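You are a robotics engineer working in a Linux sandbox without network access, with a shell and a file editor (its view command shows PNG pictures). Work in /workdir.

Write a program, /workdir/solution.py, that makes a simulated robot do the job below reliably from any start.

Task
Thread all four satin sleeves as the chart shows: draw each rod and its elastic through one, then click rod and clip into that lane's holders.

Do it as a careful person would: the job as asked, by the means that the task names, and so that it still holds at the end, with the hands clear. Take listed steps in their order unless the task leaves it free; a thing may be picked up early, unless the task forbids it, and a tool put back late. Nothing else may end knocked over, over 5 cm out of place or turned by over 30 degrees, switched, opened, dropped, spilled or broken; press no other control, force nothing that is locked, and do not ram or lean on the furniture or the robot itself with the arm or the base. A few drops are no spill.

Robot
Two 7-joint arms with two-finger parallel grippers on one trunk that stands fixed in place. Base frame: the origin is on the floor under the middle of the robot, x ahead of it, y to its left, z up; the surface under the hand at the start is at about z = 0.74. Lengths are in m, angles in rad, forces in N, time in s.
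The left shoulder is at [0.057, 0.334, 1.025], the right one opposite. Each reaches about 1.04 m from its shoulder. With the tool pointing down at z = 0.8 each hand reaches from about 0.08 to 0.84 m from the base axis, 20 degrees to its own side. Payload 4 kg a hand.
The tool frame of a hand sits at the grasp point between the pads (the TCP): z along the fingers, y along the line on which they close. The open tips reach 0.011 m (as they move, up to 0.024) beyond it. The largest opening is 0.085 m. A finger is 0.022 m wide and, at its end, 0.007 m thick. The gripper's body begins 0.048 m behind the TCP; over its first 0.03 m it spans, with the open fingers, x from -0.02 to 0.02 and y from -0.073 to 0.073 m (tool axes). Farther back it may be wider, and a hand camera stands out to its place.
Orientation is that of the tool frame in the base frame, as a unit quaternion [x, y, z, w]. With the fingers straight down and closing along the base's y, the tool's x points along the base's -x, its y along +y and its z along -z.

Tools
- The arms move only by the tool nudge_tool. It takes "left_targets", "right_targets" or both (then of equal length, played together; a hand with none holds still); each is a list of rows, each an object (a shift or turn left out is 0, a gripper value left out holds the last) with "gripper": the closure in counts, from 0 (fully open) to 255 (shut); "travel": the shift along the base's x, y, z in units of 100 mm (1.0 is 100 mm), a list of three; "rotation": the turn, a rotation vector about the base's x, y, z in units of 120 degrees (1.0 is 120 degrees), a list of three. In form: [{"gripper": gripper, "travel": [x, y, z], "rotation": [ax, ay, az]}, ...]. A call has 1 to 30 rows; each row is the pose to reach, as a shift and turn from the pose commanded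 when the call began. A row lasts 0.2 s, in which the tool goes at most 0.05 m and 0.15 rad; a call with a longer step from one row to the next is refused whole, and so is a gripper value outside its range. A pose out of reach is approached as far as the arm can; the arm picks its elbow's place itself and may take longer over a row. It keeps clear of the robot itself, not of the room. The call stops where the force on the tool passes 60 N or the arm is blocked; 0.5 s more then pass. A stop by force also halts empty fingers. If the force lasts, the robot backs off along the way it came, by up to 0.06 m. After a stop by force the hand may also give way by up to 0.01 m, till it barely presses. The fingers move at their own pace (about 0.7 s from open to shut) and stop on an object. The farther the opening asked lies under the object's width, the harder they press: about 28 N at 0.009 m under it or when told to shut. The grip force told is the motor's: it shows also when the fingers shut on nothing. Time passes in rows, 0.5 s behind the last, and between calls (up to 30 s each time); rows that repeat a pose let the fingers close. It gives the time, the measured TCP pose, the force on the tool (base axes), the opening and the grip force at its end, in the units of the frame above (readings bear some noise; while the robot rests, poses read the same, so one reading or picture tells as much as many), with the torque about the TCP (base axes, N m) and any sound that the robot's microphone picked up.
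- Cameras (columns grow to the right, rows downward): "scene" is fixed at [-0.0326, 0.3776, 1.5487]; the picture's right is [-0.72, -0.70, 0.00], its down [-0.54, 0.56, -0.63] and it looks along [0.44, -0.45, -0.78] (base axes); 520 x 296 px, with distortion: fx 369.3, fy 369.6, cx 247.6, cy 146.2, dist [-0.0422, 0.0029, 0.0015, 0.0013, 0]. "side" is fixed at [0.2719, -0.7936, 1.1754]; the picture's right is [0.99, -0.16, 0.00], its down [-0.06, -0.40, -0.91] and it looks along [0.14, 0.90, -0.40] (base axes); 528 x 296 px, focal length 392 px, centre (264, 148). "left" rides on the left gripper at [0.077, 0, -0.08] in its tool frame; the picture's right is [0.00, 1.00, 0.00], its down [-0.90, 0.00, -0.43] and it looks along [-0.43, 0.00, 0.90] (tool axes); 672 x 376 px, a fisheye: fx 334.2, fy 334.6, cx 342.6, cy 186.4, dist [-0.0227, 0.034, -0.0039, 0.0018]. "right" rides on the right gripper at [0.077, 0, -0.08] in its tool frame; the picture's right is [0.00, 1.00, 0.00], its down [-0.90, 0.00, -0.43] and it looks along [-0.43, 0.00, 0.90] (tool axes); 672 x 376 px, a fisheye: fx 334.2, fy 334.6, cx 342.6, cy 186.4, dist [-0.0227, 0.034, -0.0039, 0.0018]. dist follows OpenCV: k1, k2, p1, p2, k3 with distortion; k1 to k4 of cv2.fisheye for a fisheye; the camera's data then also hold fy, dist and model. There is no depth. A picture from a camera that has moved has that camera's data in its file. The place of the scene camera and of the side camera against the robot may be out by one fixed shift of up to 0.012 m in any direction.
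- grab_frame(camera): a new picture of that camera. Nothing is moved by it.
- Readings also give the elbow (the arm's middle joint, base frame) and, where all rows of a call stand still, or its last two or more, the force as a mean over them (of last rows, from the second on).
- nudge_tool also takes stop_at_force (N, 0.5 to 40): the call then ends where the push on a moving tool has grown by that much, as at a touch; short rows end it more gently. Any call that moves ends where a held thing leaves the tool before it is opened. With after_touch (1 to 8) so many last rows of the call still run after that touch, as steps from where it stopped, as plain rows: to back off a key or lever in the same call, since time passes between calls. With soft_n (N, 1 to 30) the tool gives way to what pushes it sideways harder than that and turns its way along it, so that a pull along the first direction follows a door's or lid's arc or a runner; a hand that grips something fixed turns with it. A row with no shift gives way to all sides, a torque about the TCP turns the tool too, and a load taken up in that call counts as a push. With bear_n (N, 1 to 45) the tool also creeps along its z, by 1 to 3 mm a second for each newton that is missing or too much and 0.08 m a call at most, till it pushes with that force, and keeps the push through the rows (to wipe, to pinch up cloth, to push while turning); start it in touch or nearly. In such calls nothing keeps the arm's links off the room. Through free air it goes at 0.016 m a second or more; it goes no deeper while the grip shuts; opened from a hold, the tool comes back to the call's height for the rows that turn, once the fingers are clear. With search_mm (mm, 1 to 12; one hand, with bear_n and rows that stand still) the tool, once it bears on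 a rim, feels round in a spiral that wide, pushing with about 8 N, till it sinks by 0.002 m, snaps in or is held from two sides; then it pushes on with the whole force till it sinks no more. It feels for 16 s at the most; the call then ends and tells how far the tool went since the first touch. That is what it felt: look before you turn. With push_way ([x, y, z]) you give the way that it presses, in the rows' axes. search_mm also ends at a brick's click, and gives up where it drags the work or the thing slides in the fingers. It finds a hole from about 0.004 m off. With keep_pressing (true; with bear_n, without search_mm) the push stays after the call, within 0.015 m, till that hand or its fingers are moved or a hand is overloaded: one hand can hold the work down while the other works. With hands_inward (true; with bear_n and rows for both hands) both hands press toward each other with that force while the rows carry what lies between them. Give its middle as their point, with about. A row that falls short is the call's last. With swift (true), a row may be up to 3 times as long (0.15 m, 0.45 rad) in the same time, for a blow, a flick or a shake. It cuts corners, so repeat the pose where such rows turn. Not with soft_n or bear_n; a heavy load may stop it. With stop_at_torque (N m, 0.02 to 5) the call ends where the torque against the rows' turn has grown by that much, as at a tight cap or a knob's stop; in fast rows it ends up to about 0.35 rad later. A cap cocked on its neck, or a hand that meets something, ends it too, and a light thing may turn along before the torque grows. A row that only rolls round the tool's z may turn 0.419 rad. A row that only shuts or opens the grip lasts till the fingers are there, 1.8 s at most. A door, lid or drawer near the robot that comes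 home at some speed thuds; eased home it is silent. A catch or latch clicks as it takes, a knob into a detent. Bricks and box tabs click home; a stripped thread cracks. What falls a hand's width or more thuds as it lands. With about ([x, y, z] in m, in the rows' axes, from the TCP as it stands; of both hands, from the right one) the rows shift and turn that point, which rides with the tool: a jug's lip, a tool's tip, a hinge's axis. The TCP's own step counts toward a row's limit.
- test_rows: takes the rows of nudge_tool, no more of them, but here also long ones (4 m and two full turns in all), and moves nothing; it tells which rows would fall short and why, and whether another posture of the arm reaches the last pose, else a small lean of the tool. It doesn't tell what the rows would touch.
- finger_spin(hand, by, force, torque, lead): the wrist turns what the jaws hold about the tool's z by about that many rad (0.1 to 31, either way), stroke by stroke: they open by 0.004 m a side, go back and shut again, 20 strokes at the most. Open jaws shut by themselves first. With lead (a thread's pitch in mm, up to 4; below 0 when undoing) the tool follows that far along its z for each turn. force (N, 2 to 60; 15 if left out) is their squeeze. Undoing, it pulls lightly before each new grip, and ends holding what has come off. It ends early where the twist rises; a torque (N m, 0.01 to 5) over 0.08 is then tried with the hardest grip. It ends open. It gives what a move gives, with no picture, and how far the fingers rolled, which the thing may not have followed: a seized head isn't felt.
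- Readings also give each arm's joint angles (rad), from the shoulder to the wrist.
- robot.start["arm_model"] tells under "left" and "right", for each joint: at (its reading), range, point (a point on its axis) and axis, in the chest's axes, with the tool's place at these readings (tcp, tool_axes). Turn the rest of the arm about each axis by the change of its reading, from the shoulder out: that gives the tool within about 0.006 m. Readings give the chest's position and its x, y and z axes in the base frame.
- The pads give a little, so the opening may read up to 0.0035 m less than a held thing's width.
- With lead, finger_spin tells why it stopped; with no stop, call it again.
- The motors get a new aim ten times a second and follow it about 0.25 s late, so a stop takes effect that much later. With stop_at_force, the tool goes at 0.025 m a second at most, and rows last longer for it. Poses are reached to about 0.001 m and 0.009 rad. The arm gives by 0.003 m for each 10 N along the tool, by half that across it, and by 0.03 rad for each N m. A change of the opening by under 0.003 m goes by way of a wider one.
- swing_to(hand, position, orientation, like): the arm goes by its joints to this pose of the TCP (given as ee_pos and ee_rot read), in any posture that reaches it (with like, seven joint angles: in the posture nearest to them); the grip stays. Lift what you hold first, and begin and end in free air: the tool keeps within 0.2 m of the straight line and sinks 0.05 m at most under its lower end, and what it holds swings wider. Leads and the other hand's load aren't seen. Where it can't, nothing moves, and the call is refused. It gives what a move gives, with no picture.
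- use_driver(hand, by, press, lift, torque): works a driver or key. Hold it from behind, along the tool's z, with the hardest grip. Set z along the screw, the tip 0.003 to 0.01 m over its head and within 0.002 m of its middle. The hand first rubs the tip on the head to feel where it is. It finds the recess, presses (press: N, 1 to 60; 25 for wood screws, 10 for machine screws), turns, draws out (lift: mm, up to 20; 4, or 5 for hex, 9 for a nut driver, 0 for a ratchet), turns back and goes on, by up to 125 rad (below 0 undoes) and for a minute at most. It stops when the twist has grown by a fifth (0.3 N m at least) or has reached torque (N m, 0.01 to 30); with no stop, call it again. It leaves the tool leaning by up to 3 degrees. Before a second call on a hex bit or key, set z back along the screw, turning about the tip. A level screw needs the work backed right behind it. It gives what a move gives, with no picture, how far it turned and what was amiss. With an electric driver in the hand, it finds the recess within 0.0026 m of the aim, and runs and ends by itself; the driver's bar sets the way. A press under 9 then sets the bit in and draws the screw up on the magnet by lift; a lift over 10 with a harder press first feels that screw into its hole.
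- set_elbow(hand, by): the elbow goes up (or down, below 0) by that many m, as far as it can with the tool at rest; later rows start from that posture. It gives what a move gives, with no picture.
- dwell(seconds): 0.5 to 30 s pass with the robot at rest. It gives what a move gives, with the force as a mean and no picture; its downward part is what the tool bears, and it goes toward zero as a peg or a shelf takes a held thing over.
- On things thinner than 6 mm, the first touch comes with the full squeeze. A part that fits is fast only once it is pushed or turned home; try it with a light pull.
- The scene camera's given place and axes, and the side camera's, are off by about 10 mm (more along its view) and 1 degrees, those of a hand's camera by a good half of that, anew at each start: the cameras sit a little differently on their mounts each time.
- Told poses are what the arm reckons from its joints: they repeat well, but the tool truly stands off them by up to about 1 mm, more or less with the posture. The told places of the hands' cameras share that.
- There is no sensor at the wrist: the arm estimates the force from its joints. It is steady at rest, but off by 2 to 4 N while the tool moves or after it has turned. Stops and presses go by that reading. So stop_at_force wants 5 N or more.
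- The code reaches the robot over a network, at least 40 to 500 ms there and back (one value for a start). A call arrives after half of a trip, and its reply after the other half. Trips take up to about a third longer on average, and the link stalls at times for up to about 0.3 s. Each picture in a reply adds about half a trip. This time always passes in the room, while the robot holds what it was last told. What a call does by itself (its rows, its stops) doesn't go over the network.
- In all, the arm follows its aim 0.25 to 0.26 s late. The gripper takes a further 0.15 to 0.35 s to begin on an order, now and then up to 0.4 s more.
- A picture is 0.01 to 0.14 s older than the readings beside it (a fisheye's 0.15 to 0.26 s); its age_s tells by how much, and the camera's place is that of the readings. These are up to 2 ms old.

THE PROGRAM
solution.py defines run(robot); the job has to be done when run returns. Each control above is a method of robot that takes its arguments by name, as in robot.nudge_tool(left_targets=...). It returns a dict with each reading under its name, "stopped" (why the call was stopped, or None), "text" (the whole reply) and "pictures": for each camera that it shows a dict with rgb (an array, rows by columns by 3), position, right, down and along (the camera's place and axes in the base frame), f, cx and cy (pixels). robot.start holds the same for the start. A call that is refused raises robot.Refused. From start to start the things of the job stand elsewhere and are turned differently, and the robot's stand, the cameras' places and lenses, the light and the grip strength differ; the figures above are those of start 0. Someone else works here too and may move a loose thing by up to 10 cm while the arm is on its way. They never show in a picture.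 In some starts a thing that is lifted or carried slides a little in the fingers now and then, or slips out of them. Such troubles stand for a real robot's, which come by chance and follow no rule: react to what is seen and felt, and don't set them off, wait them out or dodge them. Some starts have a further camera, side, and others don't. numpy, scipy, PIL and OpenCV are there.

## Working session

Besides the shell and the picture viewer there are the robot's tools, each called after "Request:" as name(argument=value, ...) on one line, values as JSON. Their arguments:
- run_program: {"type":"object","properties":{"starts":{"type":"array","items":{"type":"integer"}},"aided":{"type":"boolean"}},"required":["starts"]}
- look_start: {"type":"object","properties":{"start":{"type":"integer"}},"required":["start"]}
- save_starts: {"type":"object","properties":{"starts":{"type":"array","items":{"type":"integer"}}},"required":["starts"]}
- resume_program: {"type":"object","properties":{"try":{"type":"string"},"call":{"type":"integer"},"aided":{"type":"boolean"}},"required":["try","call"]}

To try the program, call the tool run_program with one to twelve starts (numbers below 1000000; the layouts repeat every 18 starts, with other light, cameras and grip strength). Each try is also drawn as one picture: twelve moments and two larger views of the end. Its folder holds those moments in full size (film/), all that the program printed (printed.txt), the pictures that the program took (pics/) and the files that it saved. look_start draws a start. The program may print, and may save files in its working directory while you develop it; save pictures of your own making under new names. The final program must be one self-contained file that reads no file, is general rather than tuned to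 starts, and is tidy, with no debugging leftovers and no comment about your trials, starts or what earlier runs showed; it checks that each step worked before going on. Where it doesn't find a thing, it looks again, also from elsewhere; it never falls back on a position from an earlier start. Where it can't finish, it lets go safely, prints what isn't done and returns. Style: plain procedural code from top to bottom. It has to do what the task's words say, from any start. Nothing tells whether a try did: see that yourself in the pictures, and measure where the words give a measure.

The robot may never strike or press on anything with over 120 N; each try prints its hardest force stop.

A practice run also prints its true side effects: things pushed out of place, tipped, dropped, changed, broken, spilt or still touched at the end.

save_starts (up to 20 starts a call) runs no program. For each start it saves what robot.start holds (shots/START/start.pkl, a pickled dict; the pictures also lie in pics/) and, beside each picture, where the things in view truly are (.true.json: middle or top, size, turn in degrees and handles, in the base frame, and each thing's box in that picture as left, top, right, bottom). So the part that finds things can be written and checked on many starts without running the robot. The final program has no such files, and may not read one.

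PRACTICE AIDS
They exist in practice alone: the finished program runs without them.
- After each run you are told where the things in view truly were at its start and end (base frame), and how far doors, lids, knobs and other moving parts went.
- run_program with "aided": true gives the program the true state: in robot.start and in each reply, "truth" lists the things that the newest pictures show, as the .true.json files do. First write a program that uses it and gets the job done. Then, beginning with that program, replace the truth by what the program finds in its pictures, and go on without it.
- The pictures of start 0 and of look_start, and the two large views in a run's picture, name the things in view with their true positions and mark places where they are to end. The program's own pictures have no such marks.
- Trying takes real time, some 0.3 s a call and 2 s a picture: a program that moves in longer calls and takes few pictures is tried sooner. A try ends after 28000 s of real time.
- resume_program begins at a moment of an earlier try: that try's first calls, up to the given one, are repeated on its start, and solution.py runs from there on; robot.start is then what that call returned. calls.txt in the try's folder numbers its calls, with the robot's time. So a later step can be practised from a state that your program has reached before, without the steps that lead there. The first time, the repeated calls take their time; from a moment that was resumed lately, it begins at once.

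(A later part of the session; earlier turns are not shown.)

View /workdir/v/m.png

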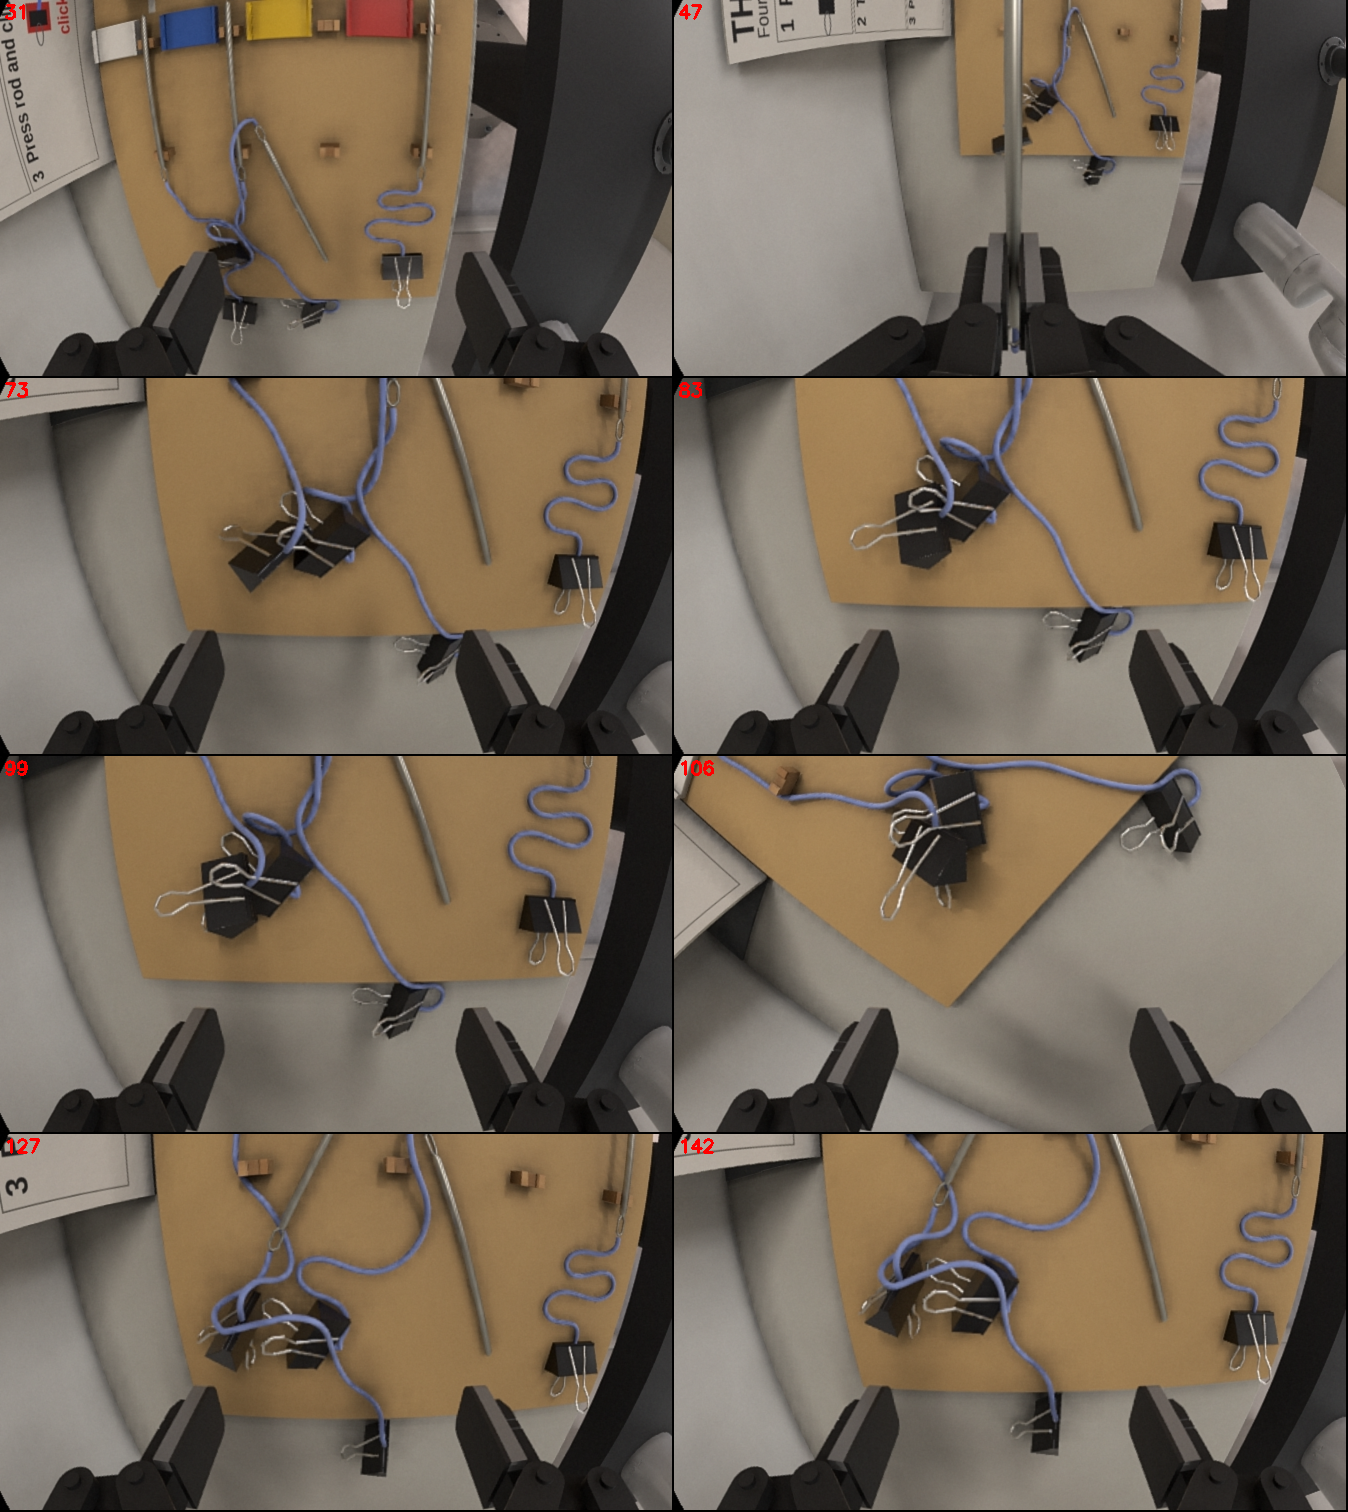

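```bash
cd /workdir; wc -l src/*.py; cat src/i_feed.py
```

```text
    37 src/a_head.py
    98 src/b_camera.py
   218 src/c_jig.py
   175 src/d_clip.py
   271 src/e_rod.py
    45 src/f_eye.py
   296 src/g_motion.py
    68 src/h_survey.py
   253 src/i_feed.py
   549 src/j_finish.py
  2010 total


# ---------------------------------------------------------------- step 1: the rod goes into the tube
# A held rod's frame has its origin at the tail and its first axis toward the nose.

ROD_SEARCH = (((0.07, 0.12, 0.19), (-0.06, 0.17, 0.19)),
              ((-0.05, 0.36, 0.19), (0.07, 0.42, 0.19)),
              ((0.08, 0.27, 0.15), (-0.08, 0.26, 0.15), (0.0, 0.02, 0.2), (0.0, 0.54, 0.19)))
HANG_W, TOUCH_W = 0.345, 0.288       # heights of the rod's tail at which its clip hangs clear and touches down
PUSH_END_V = TUBE_MOUTH_V + 0.014    # how near to the tube the fingers come
FED_TAIL_V = PUSH_END_V + 0.028
SURE_SHAFT = 0.48                    # a shaft that matches less than this may be anything
LONGEST_REACH = 0.06                 # a rod that is held farther from its tail can't be pushed half way in


def rod_axes(way):
    across = unit(np.cross([0, 0, 1], way))
    return np.stack([way, across, np.cross(way, across)], 1)


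def level_axes(cell, roll, dip=0.0):
    """The axes of a rod that lies along the lanes, rolled about its length and with its tail dipped."""
    return Rotation.from_euler("xyz", [roll, -dip, cell.jig[3] - np.pi / 2]).as_matrix()


def rod_pose(cell, hand, tail):
    """The pose that holds the rod level along the lanes, with its tail at a place in the jig frame.

    The tool rolls about the rod as far as the arm's reach and the chart make it.
    """
    poses = [carrying(cell.grip[hand], hand, to_base(cell.jig, tail), level_axes(cell, roll))
             for roll in np.linspace(-0.5, 0.5, 41)]
    return min(poses, key=lambda pose: abs(overreach(hand, pose)) + 3 * max(0, 0.006 - chart_gap(cell.jig, pose))
               + 0.03 * np.hypot(*pose[4:]))


def yaw_along(hand, rod):
    """The yaw at which the fingers close across a rod, with the camera toward the rod's longer part if it can be."""
    way = -rod.way if hand == "left" else rod.way
    return fitting_yaw(hand, rod.tail, np.arctan2(way[1], way[0]))


def choose_rod(cell, lane):
    """Look over the loose end for the rods that are left. Returns the best to take, all of them and the views."""
    views, rods = [], []
    for places in ROD_SEARCH:
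        views += look_from(cell, "left", [over(cell, "left", place) for place in places], 0.085)
        if len(views) == len(places):
            check_jig(cell, views)
        rods = [rod for rod in find_rods(views) if to_jig(cell.jig, rod.tail)[1] > TUBE_END_V]
        sure = [rod for rod in rods if rod.shaft > SURE_SHAFT]
        if len(sure) >= len(LANE_U) - len(cell.clipped_lanes):
            break
    rods = sure or rods
    if not rods:
        raise Mishap("no loose rod is to be seen")

    def drawback(rod):
        middle = to_jig(cell.jig, (rod.tail + rod.nose) / 2)
        at_home = np.linalg.norm(middle[:2] - [LANE_U[lane], np.mean(CRADLE_V)]) < 0.02
        cradled = abs(middle[2] - CRADLE_SEAT_W) < 0.006 and abs(middle[1] - np.mean(CRADLE_V)) < 0.02
        shunned = sum(gap_to_rod(place, rod) < 0.01 for place in cell.failed_grips)
        in_the_way = gap_to_rod(to_base(cell.jig, TRAYS), rod).min() < 0.01
        out_of_turn = 0 if at_home else 1 if cradled else -2.5 if in_the_way else 0.6
        return 2 * cord_on_rod(views, rod) + out_of_turn + 0.5 * shunned - rod.shaft - rod.ends

    return min(rods, key=drawback), rods, views


def inspect_rod(cell, hand, rod):
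    """Measure a rod from close by. Returns it with the views."""
    across = rod_axes(rod.way)[:, 1]
    yaw = yaw_along(hand, rod)
    middle = (rod.tail + rod.nose) / 2 + np.array([np.cos(yaw), np.sin(yaw), 0]) * 0.005
    places = [np.array([*(middle + side * across)[:2], cell.jig[2] + 0.12]) for side in (-0.04, 0.04)]
    poses = [upright(cell, hand, place, yaw) for place in places]
    poses.sort(key=lambda pose: np.linalg.norm(pose[:3] - cell.pose[hand][:3]))
    views = look_from(cell, hand, poses, 0.085)
    rod = refine_rod([make_plan(view) for view in views], rod.tail[None], rod.way[None])
    if rod.shaft < 0.4 or rod.ends < 0.2:
        cell.failed_grips.append(middle)
        raise Mishap("the rod isn't where it was seen")
    return rod, views


def clear_reach(cell, views, rod, reaches):
    """Of these distances from the tail, the first at which the fingertips have the most room."""
    axes = rod_axes(rod.way)
    along, aside = np.meshgrid(np.linspace(-0.012, 0.012, 9), np.array([-15, -12, -9, -6, 6, 9, 12, 15]) / 1000)
    footprint = np.stack([along.ravel(), aside.ravel(), 0 * along.ravel()], 1) @ axes.T
    fixtures = to_base(cell.jig, np.vstack([CRADLES, TRAYS]))
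    costs = []
    for number, reach in enumerate(reaches):
        place = rod.tail + reach * rod.way
        maps = np.array([sample(view["plan"].maps, plan_pixels(view["plan"], place + footprint)) for view in views])
        blocked = np.all(np.abs((fixtures - place) @ axes)[:, :2] < [0.016, 0.02], axis=1).any()
        shunned = sum(np.linalg.norm(place - failed) < 0.007 for failed in cell.failed_grips)
        clutter = maps[..., :2].max(2).min(0).mean()
        lean = np.hypot(*upright(cell, "left", place, yaw_along("left", rod), TIP_REACH)[4:])
        costs.append(clutter + 0.01 * number + 0.15 * shunned + 0.5 * blocked + 2 * max(lean - 0.08, 0)
                     + 0.3 * (reach > LONGEST_REACH))
    return reaches[int(np.argmin(costs))]


def grip_rod(cell, hand, rod, reach, opening=0.02):
    """Grip a rod at this distance from its tail."""
    place = rod.tail + reach * rod.way
    floor = floor_under(cell.jig, place)
    lying = place[2] - floor < 0.009
    if lying:
        place[2] = floor + ROD_RADIUS
    pose = upright(cell, hand, place, yaw_along(hand, rod), 0.0215 if lying else 0.0157)
    back = -orientation(pose).apply([0, 0, 1])
    travel(cell, hand, shifted(pose, [0, 0, 0.07]), opening)
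    go(cell, {hand: shifted(pose, back * 0.035)}, hold=1)
    if not rod_is_there(look(cell, hand), cell.jig, rod, place):
        raise Mishap("the rod has been moved")
    cell.failed_grips.append(place)
    stop = move(cell, {hand: shifted(pose, -back * (0.004 if lying else 0))}, step=0.004, stop_at_force=7)
    short = (cell.pose[hand][:3] - pose[:3]) @ back
    if stop and short > 0.003 + 0.015 * np.hypot(*pose[4:]):
        raise Mishap("the fingers met something beside the rod")
    if lying:
        move(cell, {hand: shifted(pose, back * max(short + 0.0003, -0.001))})
    if not 0.003 < set_fingers(cell, hand, 0) < 0.0065:
        raise Mishap("the fingers didn't close on the rod alone")
    cell.failed_grips.pop()
    way = unit(rod.way * [1, 1, 0 if lying and abs(rod.way[2]) < 0.05 else 1])
    closing = orientation(cell.pose[hand]).apply([0, 1, 0])
    level = unit(closing * [1, 1, 0])
    way = unit(way - level * (way @ level))
    cell.grip[hand] = grip_on(cell.pose[hand], place - reach * way, rod_axes(way))


def rod_is_there(view, jig, rod, place):
    """Whether the view shows the rod's shaft, on that side of the tubes where the place is."""
    plan = make_plan(view)
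    shaft = np.linspace(rod.tail, rod.nose, 50)
    v = to_jig(jig, shaft)[:, 1]
    shaft = shaft[v > TUBE_MOUTH_V + 0.005 if to_jig(jig, place)[1] > 0 else v < TUBE_END_V - 0.003]
    shaft = shaft[:, None] + np.array([-0.002, 0, 0.002])[:, None] * rod_axes(rod.way)[:, 1]
    maps = sample(plan.maps, plan_pixels(plan, shaft))
    seen = (maps[..., 2].min(1) > 0.99) & (sample(view["painted"], project(view, shaft)).max(1) < 0.01)
    return seen.sum() < 4 or maps[seen, :, 0].max(1).mean() > 0.3


def landing_place(cell, lane, clutter):
    """A place near the lane and off the clutter, where the clip can be set down and tipped toward the tubes."""
    points = to_jig(cell.jig, clutter)[:, :2]
    clutter = cKDTree(np.vstack([points[(points[:, 1] > 0.22) & (np.abs(points[:, 0]) < BOARD_HALF[0])], [[1, 1]]]))

    def room(place):
        track = np.stack([np.full(8, place[0]), place[1] + np.linspace(-0.06, 0.015, 8)], 1)
        aside = place[0] - LANE_U[lane]
        return min(clutter.query(track)[0].min(), 0.06) - max(0.05 * aside, -0.25 * aside) - 0.3 * abs(place[1] - 0.32)

    return max(itertools.product(np.arange(0.09, max(-0.095, 0.3 - cell.jig[0]), -0.01), (0.29, 0.305, 0.32)), key=room)


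def glide(cell, hand, goal, seconds):
    """Move for a whole number of seconds, which is the period of the hanging clip's swing."""
    start = cell.pose[hand]
    shift, turn = np.linalg.norm((goal - start)[:3]), np.linalg.norm((goal - start)[3:])
    seconds = int(np.ceil(max(seconds, shift / 0.15, turn / 0.6)))
    follow(cell, {hand: list(np.linspace(start, goal, 5 * seconds + 1)[1:])})


def still_dark(view, places):
    """Those of the places at which the view shows a dark body too, or which it doesn't show."""
    plan = make_plan(view)
    near_dark = cv2.dilate(plan.dark.astype(np.float32), disc(15)) + 1 - plan.maps[..., 2]
    return places[sample(near_dark, plan_pixels(plan, places)) > 0.5]


def land_clip(cell, lane):
    """Hang the clip from the held rod, free of the others, and lay it down with its elastic toward the tubes."""
    u, v = landing_place(cell, lane, cell.other_rods)
    glide(cell, "left", rod_pose(cell, "left", (u, v, 0.17)), 2)
    glide(cell, "left", rod_pose(cell, "left", (u, v, HANG_W)), 4)
    cell.other_clips = still_dark(look(cell, "left"), cell.other_clips)
    u, v = landing_place(cell, lane, np.vstack([cell.other_clips, cell.other_rods]))
    glide(cell, "left", rod_pose(cell, "left", (u, v, HANG_W)), 2)
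    glide(cell, "left", rod_pose(cell, "left", (u, v, TOUCH_W)), 2)
    angles = np.radians(np.linspace(5, 45, 8))
    arc = [(0.237 * np.sin(angle), TOUCH_W - 0.239 + 0.237 * np.cos(angle)) for angle in angles]
    steps = arc + list(np.linspace(arc[-1], (0.24, 0.13), 5)[1:])
    follow(cell, {"left": [rod_pose(cell, "left", (u, v - back, w)) for back, w in steps]})
    cell.clip_place = to_base(cell.jig, (u, v - 0.04, 0.01))


def push_rod_on(cell, lane, stroke, tilt=0.0):
    """Take the rod by what sticks out of the tube's mouth, and push it on by the stroke. Tells whether it was there.

    The tilt raises the tail of a rod that droops.
    """
    places = to_base(cell.jig, [(LANE_U[lane], v, TUBE_REST_W) for v in (PUSH_END_V + stroke, PUSH_END_V)])
    start, end = (upright(cell, "left", place, cell.jig[3] + WORK_YAW["left"], 0.0145) for place in places)
    travel(cell, "left", shifted(start, [0, 0, 0.04]), 0.018)
    go(cell, {"left": start}, step=0.01, stop_at_force=7)
    there = 0.004 < set_fingers(cell, "left", 0) < 0.0065
    if there:
        move(cell, {"left": end + np.array([0, 0, 0.06, 0, 1, 0]) * tilt}, step=0.005, stop_at_force=7)
    let_go(cell, "left", 0.016)
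    return there


def feed_again(cell, lane):
    """Push a rod that is not far enough in the tube on, stroke by stroke. Tells whether there was one."""
    strokes = 0
    while strokes < 4 and push_rod_on(cell, lane, 0.022, 0.09):
        strokes += 1
    rise(cell, "left")
    return strokes > 0


def push_rod_in(cell, lane):
    """Push the held rod into the tube, taking it again farther back till its nose is out at the far end."""
    u = LANE_U[lane]
    start_v = TUBE_MOUTH_V + ROD_LENGTH + 0.015
    end_v = PUSH_END_V + abs(cell.grip["left"].place @ cell.grip["left"].axes[:, 0])
    travel(cell, "left", rod_pose(cell, "left", (u, start_v, 0.09)), step=0.025)
    go(cell, {"left": rod_pose(cell, "left", (u, start_v, TUBE_W))}, step=0.01, stop_at_force=7)
    stop = move(cell, {"left": rod_pose(cell, "left", (u, end_v, TUBE_W))}, step=0.005, stop_at_force=7)
    if stop and holds_on(cell, "left"):
        move(cell, {"left": rod_pose(cell, "left", (u, start_v + 0.015, TUBE_W))}, step=0.01)
        raise Mishap("the rod doesn't go into the tube")
    cell.stage = "fed"
    if stop:
        raise Mishap(stop)
    go(cell, {"left": rod_pose(cell, "left", (u, end_v, TUBE_REST_W + 0.001))})
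    let_go(cell, "left", 0.013)
    if end_v > FED_TAIL_V + 0.003:
        push_rod_on(cell, lane, end_v - FED_TAIL_V)
    rise(cell, "left")


def feed_rod(cell, lane):
    """Take a loose rod, bring its clip to a clear place and push the rod into the lane's tube."""
    park(cell, "right")
    rod, rods, views = choose_rod(cell, lane)
    cell.other_clips = np.vstack([dark_points(view, cell.jig)[::9] for view in views])
    shafts = [np.linspace(other.tail, other.nose, 20) for other in rods if other is not rod]
    cell.other_rods = np.reshape(shafts, (-1, 3))
    rod, views = inspect_rod(cell, "left", rod)
    cradled = abs(to_jig(cell.jig, rod.tail)[2] - CRADLE_SEAT_W) < 0.005
    reaches = (0.045, 0.05, 0.055) if cradled else (0.045, 0.037, 0.052, 0.028, 0.057, 0.02)
    reach = clear_reach(cell, views, rod, reaches + (0.075, 0.09, 0.105, 0.12))
    grip_rod(cell, "left", rod, reach)
    rise(cell, "left")
    if reach > LONGEST_REACH:
        raise Mishap("the rod has to be laid down and taken nearer to its tail")
    land_clip(cell, lane)
    push_rod_in(cell, lane)
```

```bash
cd /workdir; cat src/j_finish.py
```

```text
# ---------------------------------------------------------------- steps 2 and 3: draw through and click home

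HANDLE_DEPTH = 0.0165        # how far beyond the TCP a handle is held: well out on the pads
LIFT_W, CARRY_W, HOVER_V = 0.045, 0.026, TRAY_V - 0.0122


def seated_clip(cell, lane, shift=(0, 0, 0)):
    """The origin and axes of a clip in the lane's tray, or shifted from there in the jig frame."""
    place = np.array([LANE_U[lane] + TRAY_DU, HOVER_V, TRAY_FLOOR_W]) + shift
    return to_base(cell.jig, place), turn_z(cell.jig[3] + np.pi / 2)


def carrying_clip(cell, lane, shift):
    """The pose that holds the clip level, shifted from its seat in the lane's tray."""
    return carrying(cell.grip["left"], "left", *seated_clip(cell, lane, shift))


def handle_pose(cell, lane, origin):
    """The pose that holds the upper handle of a level clip that has its origin at this place and faces the tubes."""
    handle = origin + seated_clip(cell, lane)[1] @ UPPER_GRIP
    return upright(cell, "left", handle, cell.jig[3] + WORK_YAW["left"], HANDLE_DEPTH)


def look_at_clip(cell, height, stations):
    """Views from beside the place where the clip was last known to be; a station is an offset and a yaw."""
    u, v, _ = to_jig(cell.jig, cell.clip_place)
    poses = [over(cell, "left", (np.clip(u + aside, -0.15, 0.15), v + along, height), yaw)
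             for aside, along, yaw in stations]
    return look_from(cell, "left", poses, 0.085)


def sight_clip(cell, views, within):
    """The lane's own clip in these views, or None. Its place is noted."""
    clip = find_clip(views, cell.jig, np.array([*cell.clip_place[:2], cell.jig[2] + 0.012]), within, cell.other_clips)
    seats = [seated_clip(cell, lane)[0] for lane in cell.clipped_lanes]
    if clip is None or any(np.linalg.norm(clip.origin - seat) < 0.008 for seat in seats):
        return None
    cell.clip_place = clip.middle
    cell.other_clips = cell.other_clips[np.linalg.norm((cell.other_clips - clip.middle)[:, :2], axis=1) > 0.03]
    return clip


def inspect_clip(cell):
    """Find the lane's clip and measure it from close by, with more views where the first leave doubt."""
    sides = ((-0.04, 0.01, np.pi / 2), (0.04, 0.01, np.pi / 2))
    for _ in range(2):
        views = look_at_clip(cell, 0.11, sides)
        clip = sight_clip(cell, views, 0.045)
        if not is_clip(clip) or clip.doubt > 0.15 or cell.missed_grips:
            jitter = RANDOM.uniform(-1, 1, (2, 3)) * [0.025, 0.01, 0.15]
            more = np.array([(0.02, 0.055, np.pi / 2), (0.0, 0.055, 0.7)]) + jitter
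            clip = sight_clip(cell, views + look_at_clip(cell, 0.11, more), 0.045)
        if clip:
            return clip
        if sight_clip(cell, look_at_clip(cell, 0.2, sides + ((0.0, 0.07, 0.7),)), 0.25) is None:
            break
    raise Mishap("the clip isn't to be seen")


def measure_held_clip(cell):
    """See how the clip sits in the left hand, and return the view."""
    view = look(cell, "left")
    clip = refit_clip(view, *held_frame(cell, "left"))
    if not holds_on(cell, "left"):
        raise Mishap("the clip has slipped from the fingers")
    if is_clip(clip):
        cell.grip["left"] = grip_on(cell.pose["left"], clip.origin, clip.axes, "clip")
    return view


def grip_clip(cell, clip, pose, width):
    """Come along the fingers to this pose, and grip a part of the clip that is this wide."""
    back = -orientation(pose).apply([0, 0, 1])
    cell.missed_grips += 1
    travel(cell, "left", shifted(pose, back * 0.04 + [0, 0, 0.03]), width + 0.018)
    go(cell, {"left": shifted(pose, back * 0.04)}, hold=1)
    if not clip_is_there(look(cell, "left"), clip):
        raise Mishap("the clip has been moved")
    go(cell, {"left": pose}, step=0.005, stop_at_force=7)
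    if abs(set_fingers(cell, "left", 0) - width) > 0.0035:
        raise Mishap("the fingers didn't close on the clip")
    cell.grip["left"], cell.missed_grips = grip_on(cell.pose["left"], clip.origin, clip.axes, "clip"), 0


def push_clip_over(cell, clip):
    """Tip a clip that stands on its side over onto its base."""
    way = -unit(clip.axes[:, 2] * [1, 1, 0])
    corners = clip.origin + CLIP_CORNERS @ clip.axes.T
    top = corners[corners[:, 2] > corners[:, 2].max() - 0.012]
    touch = np.array([*clip.middle[:2], top[:, 2].max() - 0.008]) + way * ((top - clip.middle) @ way).min()
    yaw = fitting_yaw("left", touch, np.arctan2(way[1], way[0]) + np.pi)
    start, end = (upright(cell, "left", touch + way * (reach - 0.011), yaw, TIP_REACH) for reach in (-0.014, 0.024))
    cell.missed_grips += 1
    travel(cell, "left", shifted(start, [0, 0, 0.05]), 0)
    go(cell, {"left": start}, step=0.01, stop_at_force=7)
    move(cell, {"left": end}, step=0.005, stop_at_force=9)
    cell.clip_place = clip.middle + way * 0.025


def free_elastic(cell, lane):
    """Where the elastic leaves the tube or the rod, in the jig frame, and how long it is from there to the clip."""
    if cell.grip["right"] is not None:
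        tail_v = to_jig(cell.jig, held_frame(cell, "right")[0])[1]
    else:
        tail_v = TUBE_END_V - 0.01 if cell.rod_drawn else FED_TAIL_V
    return np.array([LANE_U[lane], max(tail_v, TUBE_MOUTH_V), TUBE_W]), CORD_LENGTH + min(tail_v - TUBE_MOUTH_V, 0)


def clear_place(cell, lane):
    """A clear place over the board, within the elastic's length, at which the clip can be set down."""
    anchor, length = free_elastic(cell, lane)
    places = np.stack(np.meshgrid(np.arange(-0.1, 0.1, 0.005), np.arange(0.13, 0.29, 0.005), [0.07]), -1).reshape(-1, 3)
    clutter = cKDTree(np.vstack([cell.other_clips, cell.other_rods, to_base(cell.jig, CRADLES)])[:, :2])
    room = clutter.query(to_base(cell.jig, places)[:, :2])[0]
    too_far = np.maximum(np.linalg.norm((places - anchor)[:, :2], axis=1) + 0.045 - length, 0)
    too_near = np.maximum(0.34 - cell.jig[0] - places[:, 0], 0)
    astray = np.abs(places[:, :2] - [LANE_U[lane], 0.255]) @ [0.1, 0.4]
    return to_base(cell.jig, places[np.argmin(3 * too_far + too_near + astray - np.minimum(room, 0.05))])


def set_clip_down(cell):
    """Lower the held clip till it touches, and let go of it."""
    origin, axes = held_frame(cell, "left")
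    lowest = (origin + np.vstack([CLIP_CORNERS, CLIP_WIRES]) @ axes.T)[:, 2].min()
    drop = lowest - floor_under(cell.jig, origin) - 0.002
    move(cell, {"left": shifted(cell.pose["left"], [0, 0, -drop])}, step=0.006, stop_at_force=6)
    cell.clip_place = held_frame(cell, "left")[0]
    let_go(cell, "left", cell.reading["left_width"] + 0.022)


def lay_clip_aside(cell, lane, stance):
    """Carry the held clip to a clear place, turn the tool like this pose, and set the clip down."""
    place, grip = clear_place(cell, lane), cell.grip["left"]
    goal = np.concatenate([place - orientation(stance).apply(grip.place + grip.axes @ CLIP_MIDDLE), stance[3:]])
    lift = max(0, place[2] - 0.01 - held_frame(cell, "left")[0][2])
    go(cell, {"left": shifted(cell.pose["left"], [0, 0, lift])}, step=0.015)
    swivel(cell, "left", goal, step=0.015)
    set_clip_down(cell)


def free_clip(cell, lane, clip):
    """Lift a clip that can't be got at by its elastic, and lay it down in the open."""
    cell.missed_grips += 1
    u, v, _ = to_jig(cell.jig, clip.origin)
    travel(cell, "left", over(cell, "left", (np.clip(u, -0.15, 0.13), v + 0.02, SAFE_W)), 0.085)
    place, way = find_elastic(look(cell, "left"), cell.jig, clip)
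    place[2] = floor_under(cell.jig, place)
    yaws = near_angle(np.arctan2(way[1], way[0]) + np.array([0, np.pi]), middle_yaw("left", place))
    yaw = yaws[np.abs(yaws - WORK_YAW["left"]).argmin()]
    pose = upright(cell, "left", place, yaw, TIP_REACH)
    travel(cell, "left", shifted(pose, [0, 0, 0.07]), 0.022)
    for opening in (0.009, 0):
        move(cell, {"left": pose}, step=0.005, stop_at_force=6)
        width = set_fingers(cell, "left", opening)
    if not 0.0005 < width < 0.006:
        raise Mishap("the fingers didn't close on the elastic")
    hang = np.linalg.norm(place - clip.origin)
    lifted = (*to_jig(cell.jig, place)[:2], hang + 0.09)
    u, v, _ = to_jig(cell.jig, clear_place(cell, lane))
    for station in (lifted, (u, v, hang + 0.09), (u, v, hang + 0.05), (u, v - hang, 0.05)):
        if not pull(cell, {"left": over(cell, "left", station, yaw - cell.jig[3])}):
            break
    cell.clip_place, cell.missed_grips = cell.pose["left"][:3] + [0, hang, 0], 0
    let_go(cell, "left", 0.03)


def make_room(cell):
    """Take the right hand out of the left one's way."""
    if to_jig(cell.jig, cell.pose["right"][:3])[1] > PARKING["right"][1] + 0.01:
        put_down(cell, "right")
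        park(cell, "right")


def tipped(cell, place):
    """A pose with the left fingers almost level at a place, and the wrist off both the wall and the other arm."""
    for turn in (1.75, 1.95, 2.15, 2.35):
        pose = slanting(cell, "left", place, bearing("left", place) + turn, 1.12, True, 0.014)
        if np.linalg.norm(SHOULDER["left"] + wrist_offset("left", pose) - SHOULDER["right"]) > 0.22:
            break
    return pose


def turn_clip(cell, lane, clip):
    """Take the clip by what is uppermost, and set it down the right way.

    A clip that is overturned, or stands on its handles, is tipped so far that it sinks onto its base. Where the hand
    has no room for that, the clip is only turned to face the tubes.
    """
    stances = [(0, True, False), (0, False, False)]
    if is_standing(clip):
        part, width, front = BODY_GRIP, BODY_WIDTH, clip.axes[:, 2]
        stances.insert(0, (0, True, True))
    elif clip.axes[2, 2] < 0:
        part, width, front = LOWER_GRIP, HANDLE_WIDTH, -clip.axes[:, 0]
        stances.insert(0, (0.5, False, True))
    else:
        part, width, front = UPPER_GRIP, HANDLE_WIDTH, -clip.axes[:, 0]
    hold = clip.origin + clip.axes @ part
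    make_room(cell)
    for pitch, camera_ahead, tipping in stances:
        pose = slanting(cell, "left", hold, np.arctan2(front[1], front[0]), pitch, camera_ahead, 0.014)
        if is_easy(cell, "left", pose):
            break
    grip_clip(cell, clip, pose, width)
    place = clear_place(cell, lane)
    if tipping:
        lay_clip_aside(cell, lane, tipped(cell, place))
    else:
        lay_clip_aside(cell, lane, slanting(cell, "left", place, cell.jig[3] - np.pi / 2, 0, camera_ahead, 0.014))


def take_clip(cell, lane):
    """Bring the clip onto its base and grip its upper handle, with the tool leant as it has to be over the tray."""
    origin, axes = seated_clip(cell, lane)
    grip = grip_on(handle_pose(cell, lane, origin), origin, axes)
    cell.clip_ready = False
    put_down(cell, "left")
    if to_jig(cell.jig, cell.pose["right"][:3])[1] > HOLDER_V:
        make_room(cell)
    for attempt in range(7):
        clip = inspect_clip(cell)
        pose = carrying(grip, "left", clip.origin, clip.axes)
        if cell.missed_grips >= 2 and cell.missed_grips % 3:
            free_clip(cell, lane, clip)
        elif -0.55 < clip.axes[2, 2] < 0.8 and not is_standing(clip):
            push_clip_over(cell, clip)
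        elif clip.axes[2, 2] < 0.8 or (attempt < 5 and not is_easy(cell, "left", pose, 0.02)):
            turn_clip(cell, lane, clip)
        else:
            grip_clip(cell, clip, pose, HANDLE_WIDTH)
            go(cell, {"left": shifted(pose, [0, 0, cell.jig[2] + LIFT_W - clip.origin[2]])}, step=0.01, hold=1)
            measure_held_clip(cell)
            cell.clip_ready = True
            return
    raise Mishap("the clip won't lie on its base")


def look_at_nose(cell, lane):
    poses = [over(cell, "right", (LANE_U[lane] + side, -0.125, 0.11)) for side in (0.04, -0.045)]
    views = look_from(cell, "right", poses, 0.085)
    check_jig(cell, views)
    return views


def take_nose(cell, lane):
    """Grip the rod near its nose at the far end of the tube. A rod that is out of the tube is taken where it lies."""
    u = LANE_U[lane]
    views = look_at_nose(cell, lane)
    if cell.rod_drawn:
        places = [(np.clip(u + side, -0.17, 0.15), -0.18, 0.13) for side in (-0.08, 0.08)]
        views += look_from(cell, "right", [over(cell, "right", place) for place in places], 0.085)
    rod = (find_drawn_rod(views, cell.jig, lane) if cell.rod_drawn else None) or find_nose(views, cell.jig, lane)
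    if rod is None:
        cell.nose_missed = True
        raise Mishap("the rod's nose isn't to be seen")
    _, tail_v, tail_w = to_jig(cell.jig, rod.tail)
    if tail_v > 0.015 and cell.grip["left"] is not None and to_jig(cell.jig, held_frame(cell, "left")[0])[1] < 0.18:
        go(cell, {"left": carrying_clip(cell, lane, (-0.02, 0.13, 0.06))}, step=0.01)
    reaches = ROD_LENGTH - np.arange(0.002, 0.08, 0.0005)
    v = to_jig(cell.jig, rod.tail + reaches[:, None] * rod.way)[:, 1]
    hemmed = np.maximum(v - TUBE_END_V + 0.0155, 0) + np.maximum(0.031 - np.abs(v - HOLDER_V), 0)
    grip_rod(cell, "right", rod, reaches[np.argmin(10 * hemmed + np.abs(reaches - 0.125))])
    if tail_v < TUBE_END_V and tail_w < TUBE_REST_W:
        go(cell, {"right": shifted(cell.pose["right"], [0, 0, TUBE_W - tail_w])}, step=0.01)


def pull(cell, goals):
    """A move that may tighten the elastic; if it does, the hands give way a little. Tells whether it got through."""
    starts = dict(cell.pose)
    stop = move(cell, goals, step=0.005, hold=1, stop_at_force=8)
    if stop and "force" not in stop:
        raise Mishap(stop)
    if stop:
        ways_back = {hand: unit(starts[hand][:3] - goals[hand][:3]) for hand in goals}
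        go(cell, {hand: shifted(cell.pose[hand], 0.02 * way) for hand, way in ways_back.items()}, step=0.005)
    return not stop


def lift_elastic(cell, lane):
    """Raise the clip till the elastic runs almost straight from the tube, clear of the cradles."""
    anchor, length = free_elastic(cell, lane)
    if length > 0.13:
        place = to_base(cell.jig, anchor + (length - 0.015) * np.array([0, 0.6, 0.8]))
        pull(cell, {"left": handle_pose(cell, lane, place)})


def draw_through(cell, lane):
    """Pull the rod out to its holder while the clip follows to its tray, with the elastic kept off the board."""
    u = LANE_U[lane]
    mouth = to_base(cell.jig, (u, TUBE_MOUTH_V, TUBE_W))
    tail_v = to_jig(cell.jig, held_frame(cell, "right")[0])[1]
    go(cell, {"right": rod_pose(cell, "right", (u, tail_v, TUBE_W - 0.001))}, step=0.01)
    lift_elastic(cell, lane)
    cell.rod_drawn = True
    for along, height in ((0.06, 0.06), (0, CARRY_W)):
        origin, axes = seated_clip(cell, lane, (0, along, height - TRAY_FLOOR_W))
        taut_v = TUBE_MOUTH_V - CORD_LENGTH + np.linalg.norm(origin - mouth)
        if along and taut_v > tail_v:
            continue
        tail_v = max(min(tail_v, taut_v + 0.012), SEATED_TAIL_V)
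        if not pull(cell, {"left": carrying(cell.grip["left"], "left", origin, axes),
                           "right": rod_pose(cell, "right", (u, tail_v, TUBE_W - 0.001))}):
            put_down(cell, "right")
            raise Mishap("the elastic is taut too soon")
    if not all(holds_on(cell, hand) for hand in HANDS):
        raise Mishap("the rod or the clip has slipped from the fingers")


def press_home(cell, hand, poses):
    """Go down through the poses till something clicks, and tell whether it did."""
    for pose in poses:
        stop = move(cell, {hand: pose}, step=0.002, hold=1, stop_at_force=10)
        if cell.clicked or stop or not holds_on(cell, hand) or cell.reading[hand + "_ft_force"][2] > 9:
            break
    return cell.clicked


def press_clip(cell, lane):
    """Press the held clip into its tray till it clicks. If it won't, it is set down to be taken afresh."""
    cell.clicked = False
    for aside, along in ((0, 0), (0, 0.0022), (0, -0.0022), (0.0011, 0.001), (-0.0011, 0.001)):
        go(cell, {"left": carrying_clip(cell, lane, (0, 0, 0.012))}, step=0.01, hold=1)
        refresh_jig(cell, [measure_held_clip(cell)])
        if not 0.0115 < (cell.grip["left"].place + cell.grip["left"].axes @ UPPER_GRIP)[2] < TIP_REACH + 0.002:
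            break
        go(cell, {"left": carrying_clip(cell, lane, (aside, along, 0.008))}, step=0.01, hold=1)
        presses = [carrying_clip(cell, lane, (aside, along, -depth)) for depth in np.arange(0.001, 0.01, 0.002)]
        if press_home(cell, "left", presses):
            cell.grip["left"], cell.stage = None, "clipped"
            cell.clipped_lanes.append(lane)
            set_fingers(cell, "left", 0.025)
            rise(cell, "left")
            if not cell.clicked:
                cell.stage, cell.clip_place = "fed", seated_clip(cell, cell.clipped_lanes.pop())[0]
                raise Mishap("the clip has come out of its tray again")
            cell.clicked = False
            return
    lay_clip_aside(cell, lane, cell.pose["left"])
    raise Mishap("the clip doesn't click into its tray")


def lay_rod(cell, lane):
    """Lay the held rod into the lane's holder, and let go of it."""
    above, seat = (rod_pose(cell, "right", (LANE_U[lane], SEATED_TAIL_V, w)) for w in (TUBE_W, HOLDER_SEAT_W))
    go(cell, {"right": above}, step=0.012)
    move(cell, {"right": seat}, step=0.004, stop_at_force=6)
    cell.rod_laid = True
    let_go(cell, "right", 0.014)


def inspect_eye(cell, lane):
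    """Look from both sides at the eye of the rod in the holder."""
    u = LANE_U[lane]
    views = []
    for aside, along, yaw in ((0.006, -0.025, -2.6), (-0.025, -0.04, -0.8)):
        place = to_base(cell.jig, (u + aside, SEATED_TAIL_V + along, HOLDER_SEAT_W))
        if not views:
            rise(cell, "right")
        swivel(cell, "right", upright(cell, "right", place, cell.jig[3] + yaw, 0.042), 0.085)
        views.append(look(cell, "right"))
    check_jig(cell, views)
    eye = find_eye(views, cell.jig, lane)
    if eye.scores.max() < 0.8:
        cell.rod_laid = False
        raise Mishap("the rod doesn't lie in its holder")
    return eye


def astride(cell, lane, lean, pitch):
    """The pose that grips a rod just beyond its holder, with the tool leant about the rod and pitched along it."""
    tilt = Rotation.from_euler("xyz", [pitch, -lean, cell.jig[3]]).as_matrix()
    axes = tilt @ turn_z(WORK_YAW["right"]) @ DOWN.as_matrix()
    place = to_base(cell.jig, (LANE_U[lane], HOLDER_V - 0.035, HOLDER_SEAT_W))
    return pose_of(place - 0.018 * axes[:, 2], axes, middle_yaw("right", place))


def plan_roll(cell, lane, steps):
    """The easiest way to roll the rod by one of these numbers of flats. The pads settle on the flats nearest to them.

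    Returns the step, the pose to grip at, and by how much the rod is short of its next flat at first and at last.
    """
    choices = []
    for pitch in np.linspace(-0.6, 0.6, 9):
        stances = []
        for flat, offset in itertools.product((-1, 0, 1), np.arange(-3, 4) * 0.1):
            lean = flat * FLAT + offset
            pose = astride(cell, lane, lean, pitch)
            if abs(lean) + abs(pitch) / 2 < FLAT + 0.01 and is_easy(cell, "right", pose, 0.028):
                cost = 0.3 * lean ** 2 + abs(offset) + 0.5 * pitch ** 2 + 30 * abs(overreach("right", pose))
                stances.append(SimpleNamespace(flat=flat, offset=offset, pose=pose, cost=cost))
        for first, last in itertools.product(stances, stances):
            step = last.flat - first.flat
            if step in steps and (step or last.offset == 0):
                cost = first.cost + 1.5 * last.cost + 8 * last.offset ** 2
                choices.append((cost, step, first.pose, first.offset - step * FLAT, last.offset))
    if not choices:
        raise Mishap("the arm has no room to roll the rod")
    return min(choices, key=lambda choice: choice[0])[1:]


def seated_rod(cell, lane, height, along=0.0, roll=0.0, dip=0.0):
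    """The pose that holds the rod this high over its seat; with a dip its tail is lower."""
    tail = to_base(cell.jig, (LANE_U[lane], SEATED_TAIL_V + along, HOLDER_SEAT_W + height - 0.11 * dip))
    return carrying(cell.grip["right"], "right", tail, level_axes(cell, roll, dip))


def roll_rod(cell, lane, eye, steps):
    """Take the rod in its holder, centre it and roll it. Returns the step taken and the roll that is left over."""
    step, pose, first_roll, last_roll = plan_roll(cell, lane, steps)
    back = -orientation(pose).apply([0, 0, 1])
    travel(cell, "right", shifted(pose, back * 0.025 + [0, 0, 0.015]), 0.013)
    go(cell, {"right": shifted(pose, back * 0.025)})
    go(cell, {"right": pose}, step=0.005, stop_at_force=8)
    if not 0.003 < set_fingers(cell, "right", 0) < 0.0065:
        raise Mishap("the fingers didn't close on the rod alone")
    tail = to_base(cell.jig, (LANE_U[lane], eye.tail_v, HOLDER_SEAT_W))
    cell.grip["right"] = grip_on(pose, tail, level_axes(cell, first_roll))
    stations = np.linspace([eye.tail_v - SEATED_TAIL_V, first_roll], [0, last_roll], 8 if step else 4)
    follow(cell, {"right": [seated_rod(cell, lane, 0.003, along, roll) for along, roll in stations]})
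    return step, last_roll


def press_rod(cell, lane):
    """Press the held rod into its holder, and tell whether it clicked."""
    for along, roll in ((0, 0), (0.0015, 0.07), (-0.0015, -0.07)):
        go(cell, {"right": seated_rod(cell, lane, 0.002, along, roll)})
        if press_home(cell, "right", [seated_rod(cell, lane, -depth, along, roll, 0.02) for depth in (0.001, 0.0035)]):
            return True
    go(cell, {"right": seated_rod(cell, lane, 0.002)})
    return False


def seat_rod(cell, lane):
    """Roll the rod in its holder, flat by flat, till the right side is up, and press it home.

    Its eye looks the same from below, so a rod that lies flat and doesn't click is taken to be upside down.
    """
    flats, misses = 0, 0
    for _ in range(16):
        eye = inspect_eye(cell, lane)
        if cell.clicked and abs(eye.tail_v - SEATED_TAIL_V) < 0.004:
            return
        flats = (eye.flats + 4 * round((flats - eye.flats) / 4) + 4) % 8 - 4
        step, roll = roll_rod(cell, lane, eye, (1, -1) if flats == -4 else (-np.sign(flats),))
        flats += step
        if flats == 0 and roll == 0 and press_rod(cell, lane):
            let_go(cell, "right", 0.016)
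            if cell.clicked:
                return
        else:
            move(cell, {"right": seated_rod(cell, lane, 0, roll=roll)})
            let_go(cell, "right", 0.012)
        misses += step == 0
        if misses == 2:
            flats, misses = 4, 0
    raise Mishap("the rod doesn't click into its holder")


def recover(cell):
    """After a mishap: free and raise the hands that hold nothing."""
    for hand in HANDS:
        if cell.grip[hand] is not None and not holds_on(cell, hand):
            if cell.grip[hand].thing == "clip":
                cell.clip_place = held_frame(cell, hand)[0]
            cell.grip[hand] = None
        if cell.grip[hand] is None:
            width = cell.reading[hand + "_width"]
            if width < 0.05:
                set_fingers(cell, hand, max(0.02, width + 0.006))
            lift = max(0, cell.jig[2] + SAFE_W - cell.pose[hand][2])
            move(cell, {hand: shifted(cell.pose[hand], [0, 0, lift])}, step=0.02)


def put_down(cell, hand):
    """Set down what the hand holds, let go of it and raise the hand."""
    if cell.grip[hand] is not None and cell.grip[hand].thing == "clip":
        set_clip_down(cell)
    elif cell.grip[hand] is not None:
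        if hand == "left":
            move(cell, {hand: rod_pose(cell, hand, (0, 0.33, 0.08))}, step=0.02)
        drop = held_frame(cell, hand)[0][2] - cell.jig[2] - ROD_RADIUS
        move(cell, {hand: shifted(cell.pose[hand], [0, 0, -drop])}, step=0.005, stop_at_force=6)
        let_go(cell, hand, 0.02)
    rise(cell, hand)


def advance_lane(cell, lane):
    """Do the lane's steps from the stage that it has reached."""
    if cell.jig_lost:
        for hand in HANDS:
            put_down(cell, hand)
        locate_jig(cell)
        cell.jig_lost = False
        go(cell, {hand: over(cell, hand, PARKING[hand]) for hand in HANDS}, {hand: 0.085 for hand in HANDS})
    if cell.nose_missed and not cell.rod_drawn:
        cell.nose_missed = False
        park(cell, "right")
        if cell.grip["left"] is not None:
            lay_clip_aside(cell, lane, cell.pose["left"])
        if not feed_again(cell, lane) and find_nose(look_at_nose(cell, lane), cell.jig, lane) is None:
            cell.stage = "loose"
    if cell.stage == "loose":
        put_down(cell, "left")
        feed_rod(cell, lane)
    if cell.stage == "fed" and (cell.grip["left"] is None or not cell.clip_ready):
        take_clip(cell, lane)
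    if cell.grip["right"] is None and not cell.rod_laid:
        take_nose(cell, lane)
    if cell.stage == "fed":
        draw_through(cell, lane)
        press_clip(cell, lane)
    if cell.grip["right"] is not None:
        lay_rod(cell, lane)
    seat_rod(cell, lane)


def thread_lane(cell, lane):
    """Thread one sleeve, going on after mishaps. Tells whether it is done."""
    cell.stage, cell.failed_grips, cell.missed_grips = "loose", [], 0
    cell.nose_missed = cell.clip_ready = cell.rod_drawn = cell.rod_laid = False
    for _ in range(16):
        try:
            advance_lane(cell, lane)
            return True
        except Mishap as mishap:
            print(f"{LANE_COLOURS[lane]} lane: {mishap}")
            recover(cell)
    return False


def run(robot):
    cell = SimpleNamespace(robot=robot, reading=robot.start, clicked=False, clipped_lanes=[], jig=None, jig_lost=False,
                           pose={hand: measured_pose(robot.start, hand) for hand in HANDS},
                           errors={hand: np.zeros(6) for hand in HANDS}, tint={hand: 0.0 for hand in HANDS},
                           grip={hand: None for hand in HANDS})
    lanes_left = [3, 2, 1, 0]
    try:
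        calibrate(cell)
        while lanes_left and thread_lane(cell, lanes_left[0]):
            lanes_left.pop(0)
        for hand in HANDS:
            put_down(cell, hand)
            park(cell, hand)
    except Mishap as mishap:
        print(f"stopping: {mishap}")
    for lane in lanes_left:
        print(f"not done: the {LANE_COLOURS[lane]} lane")
```

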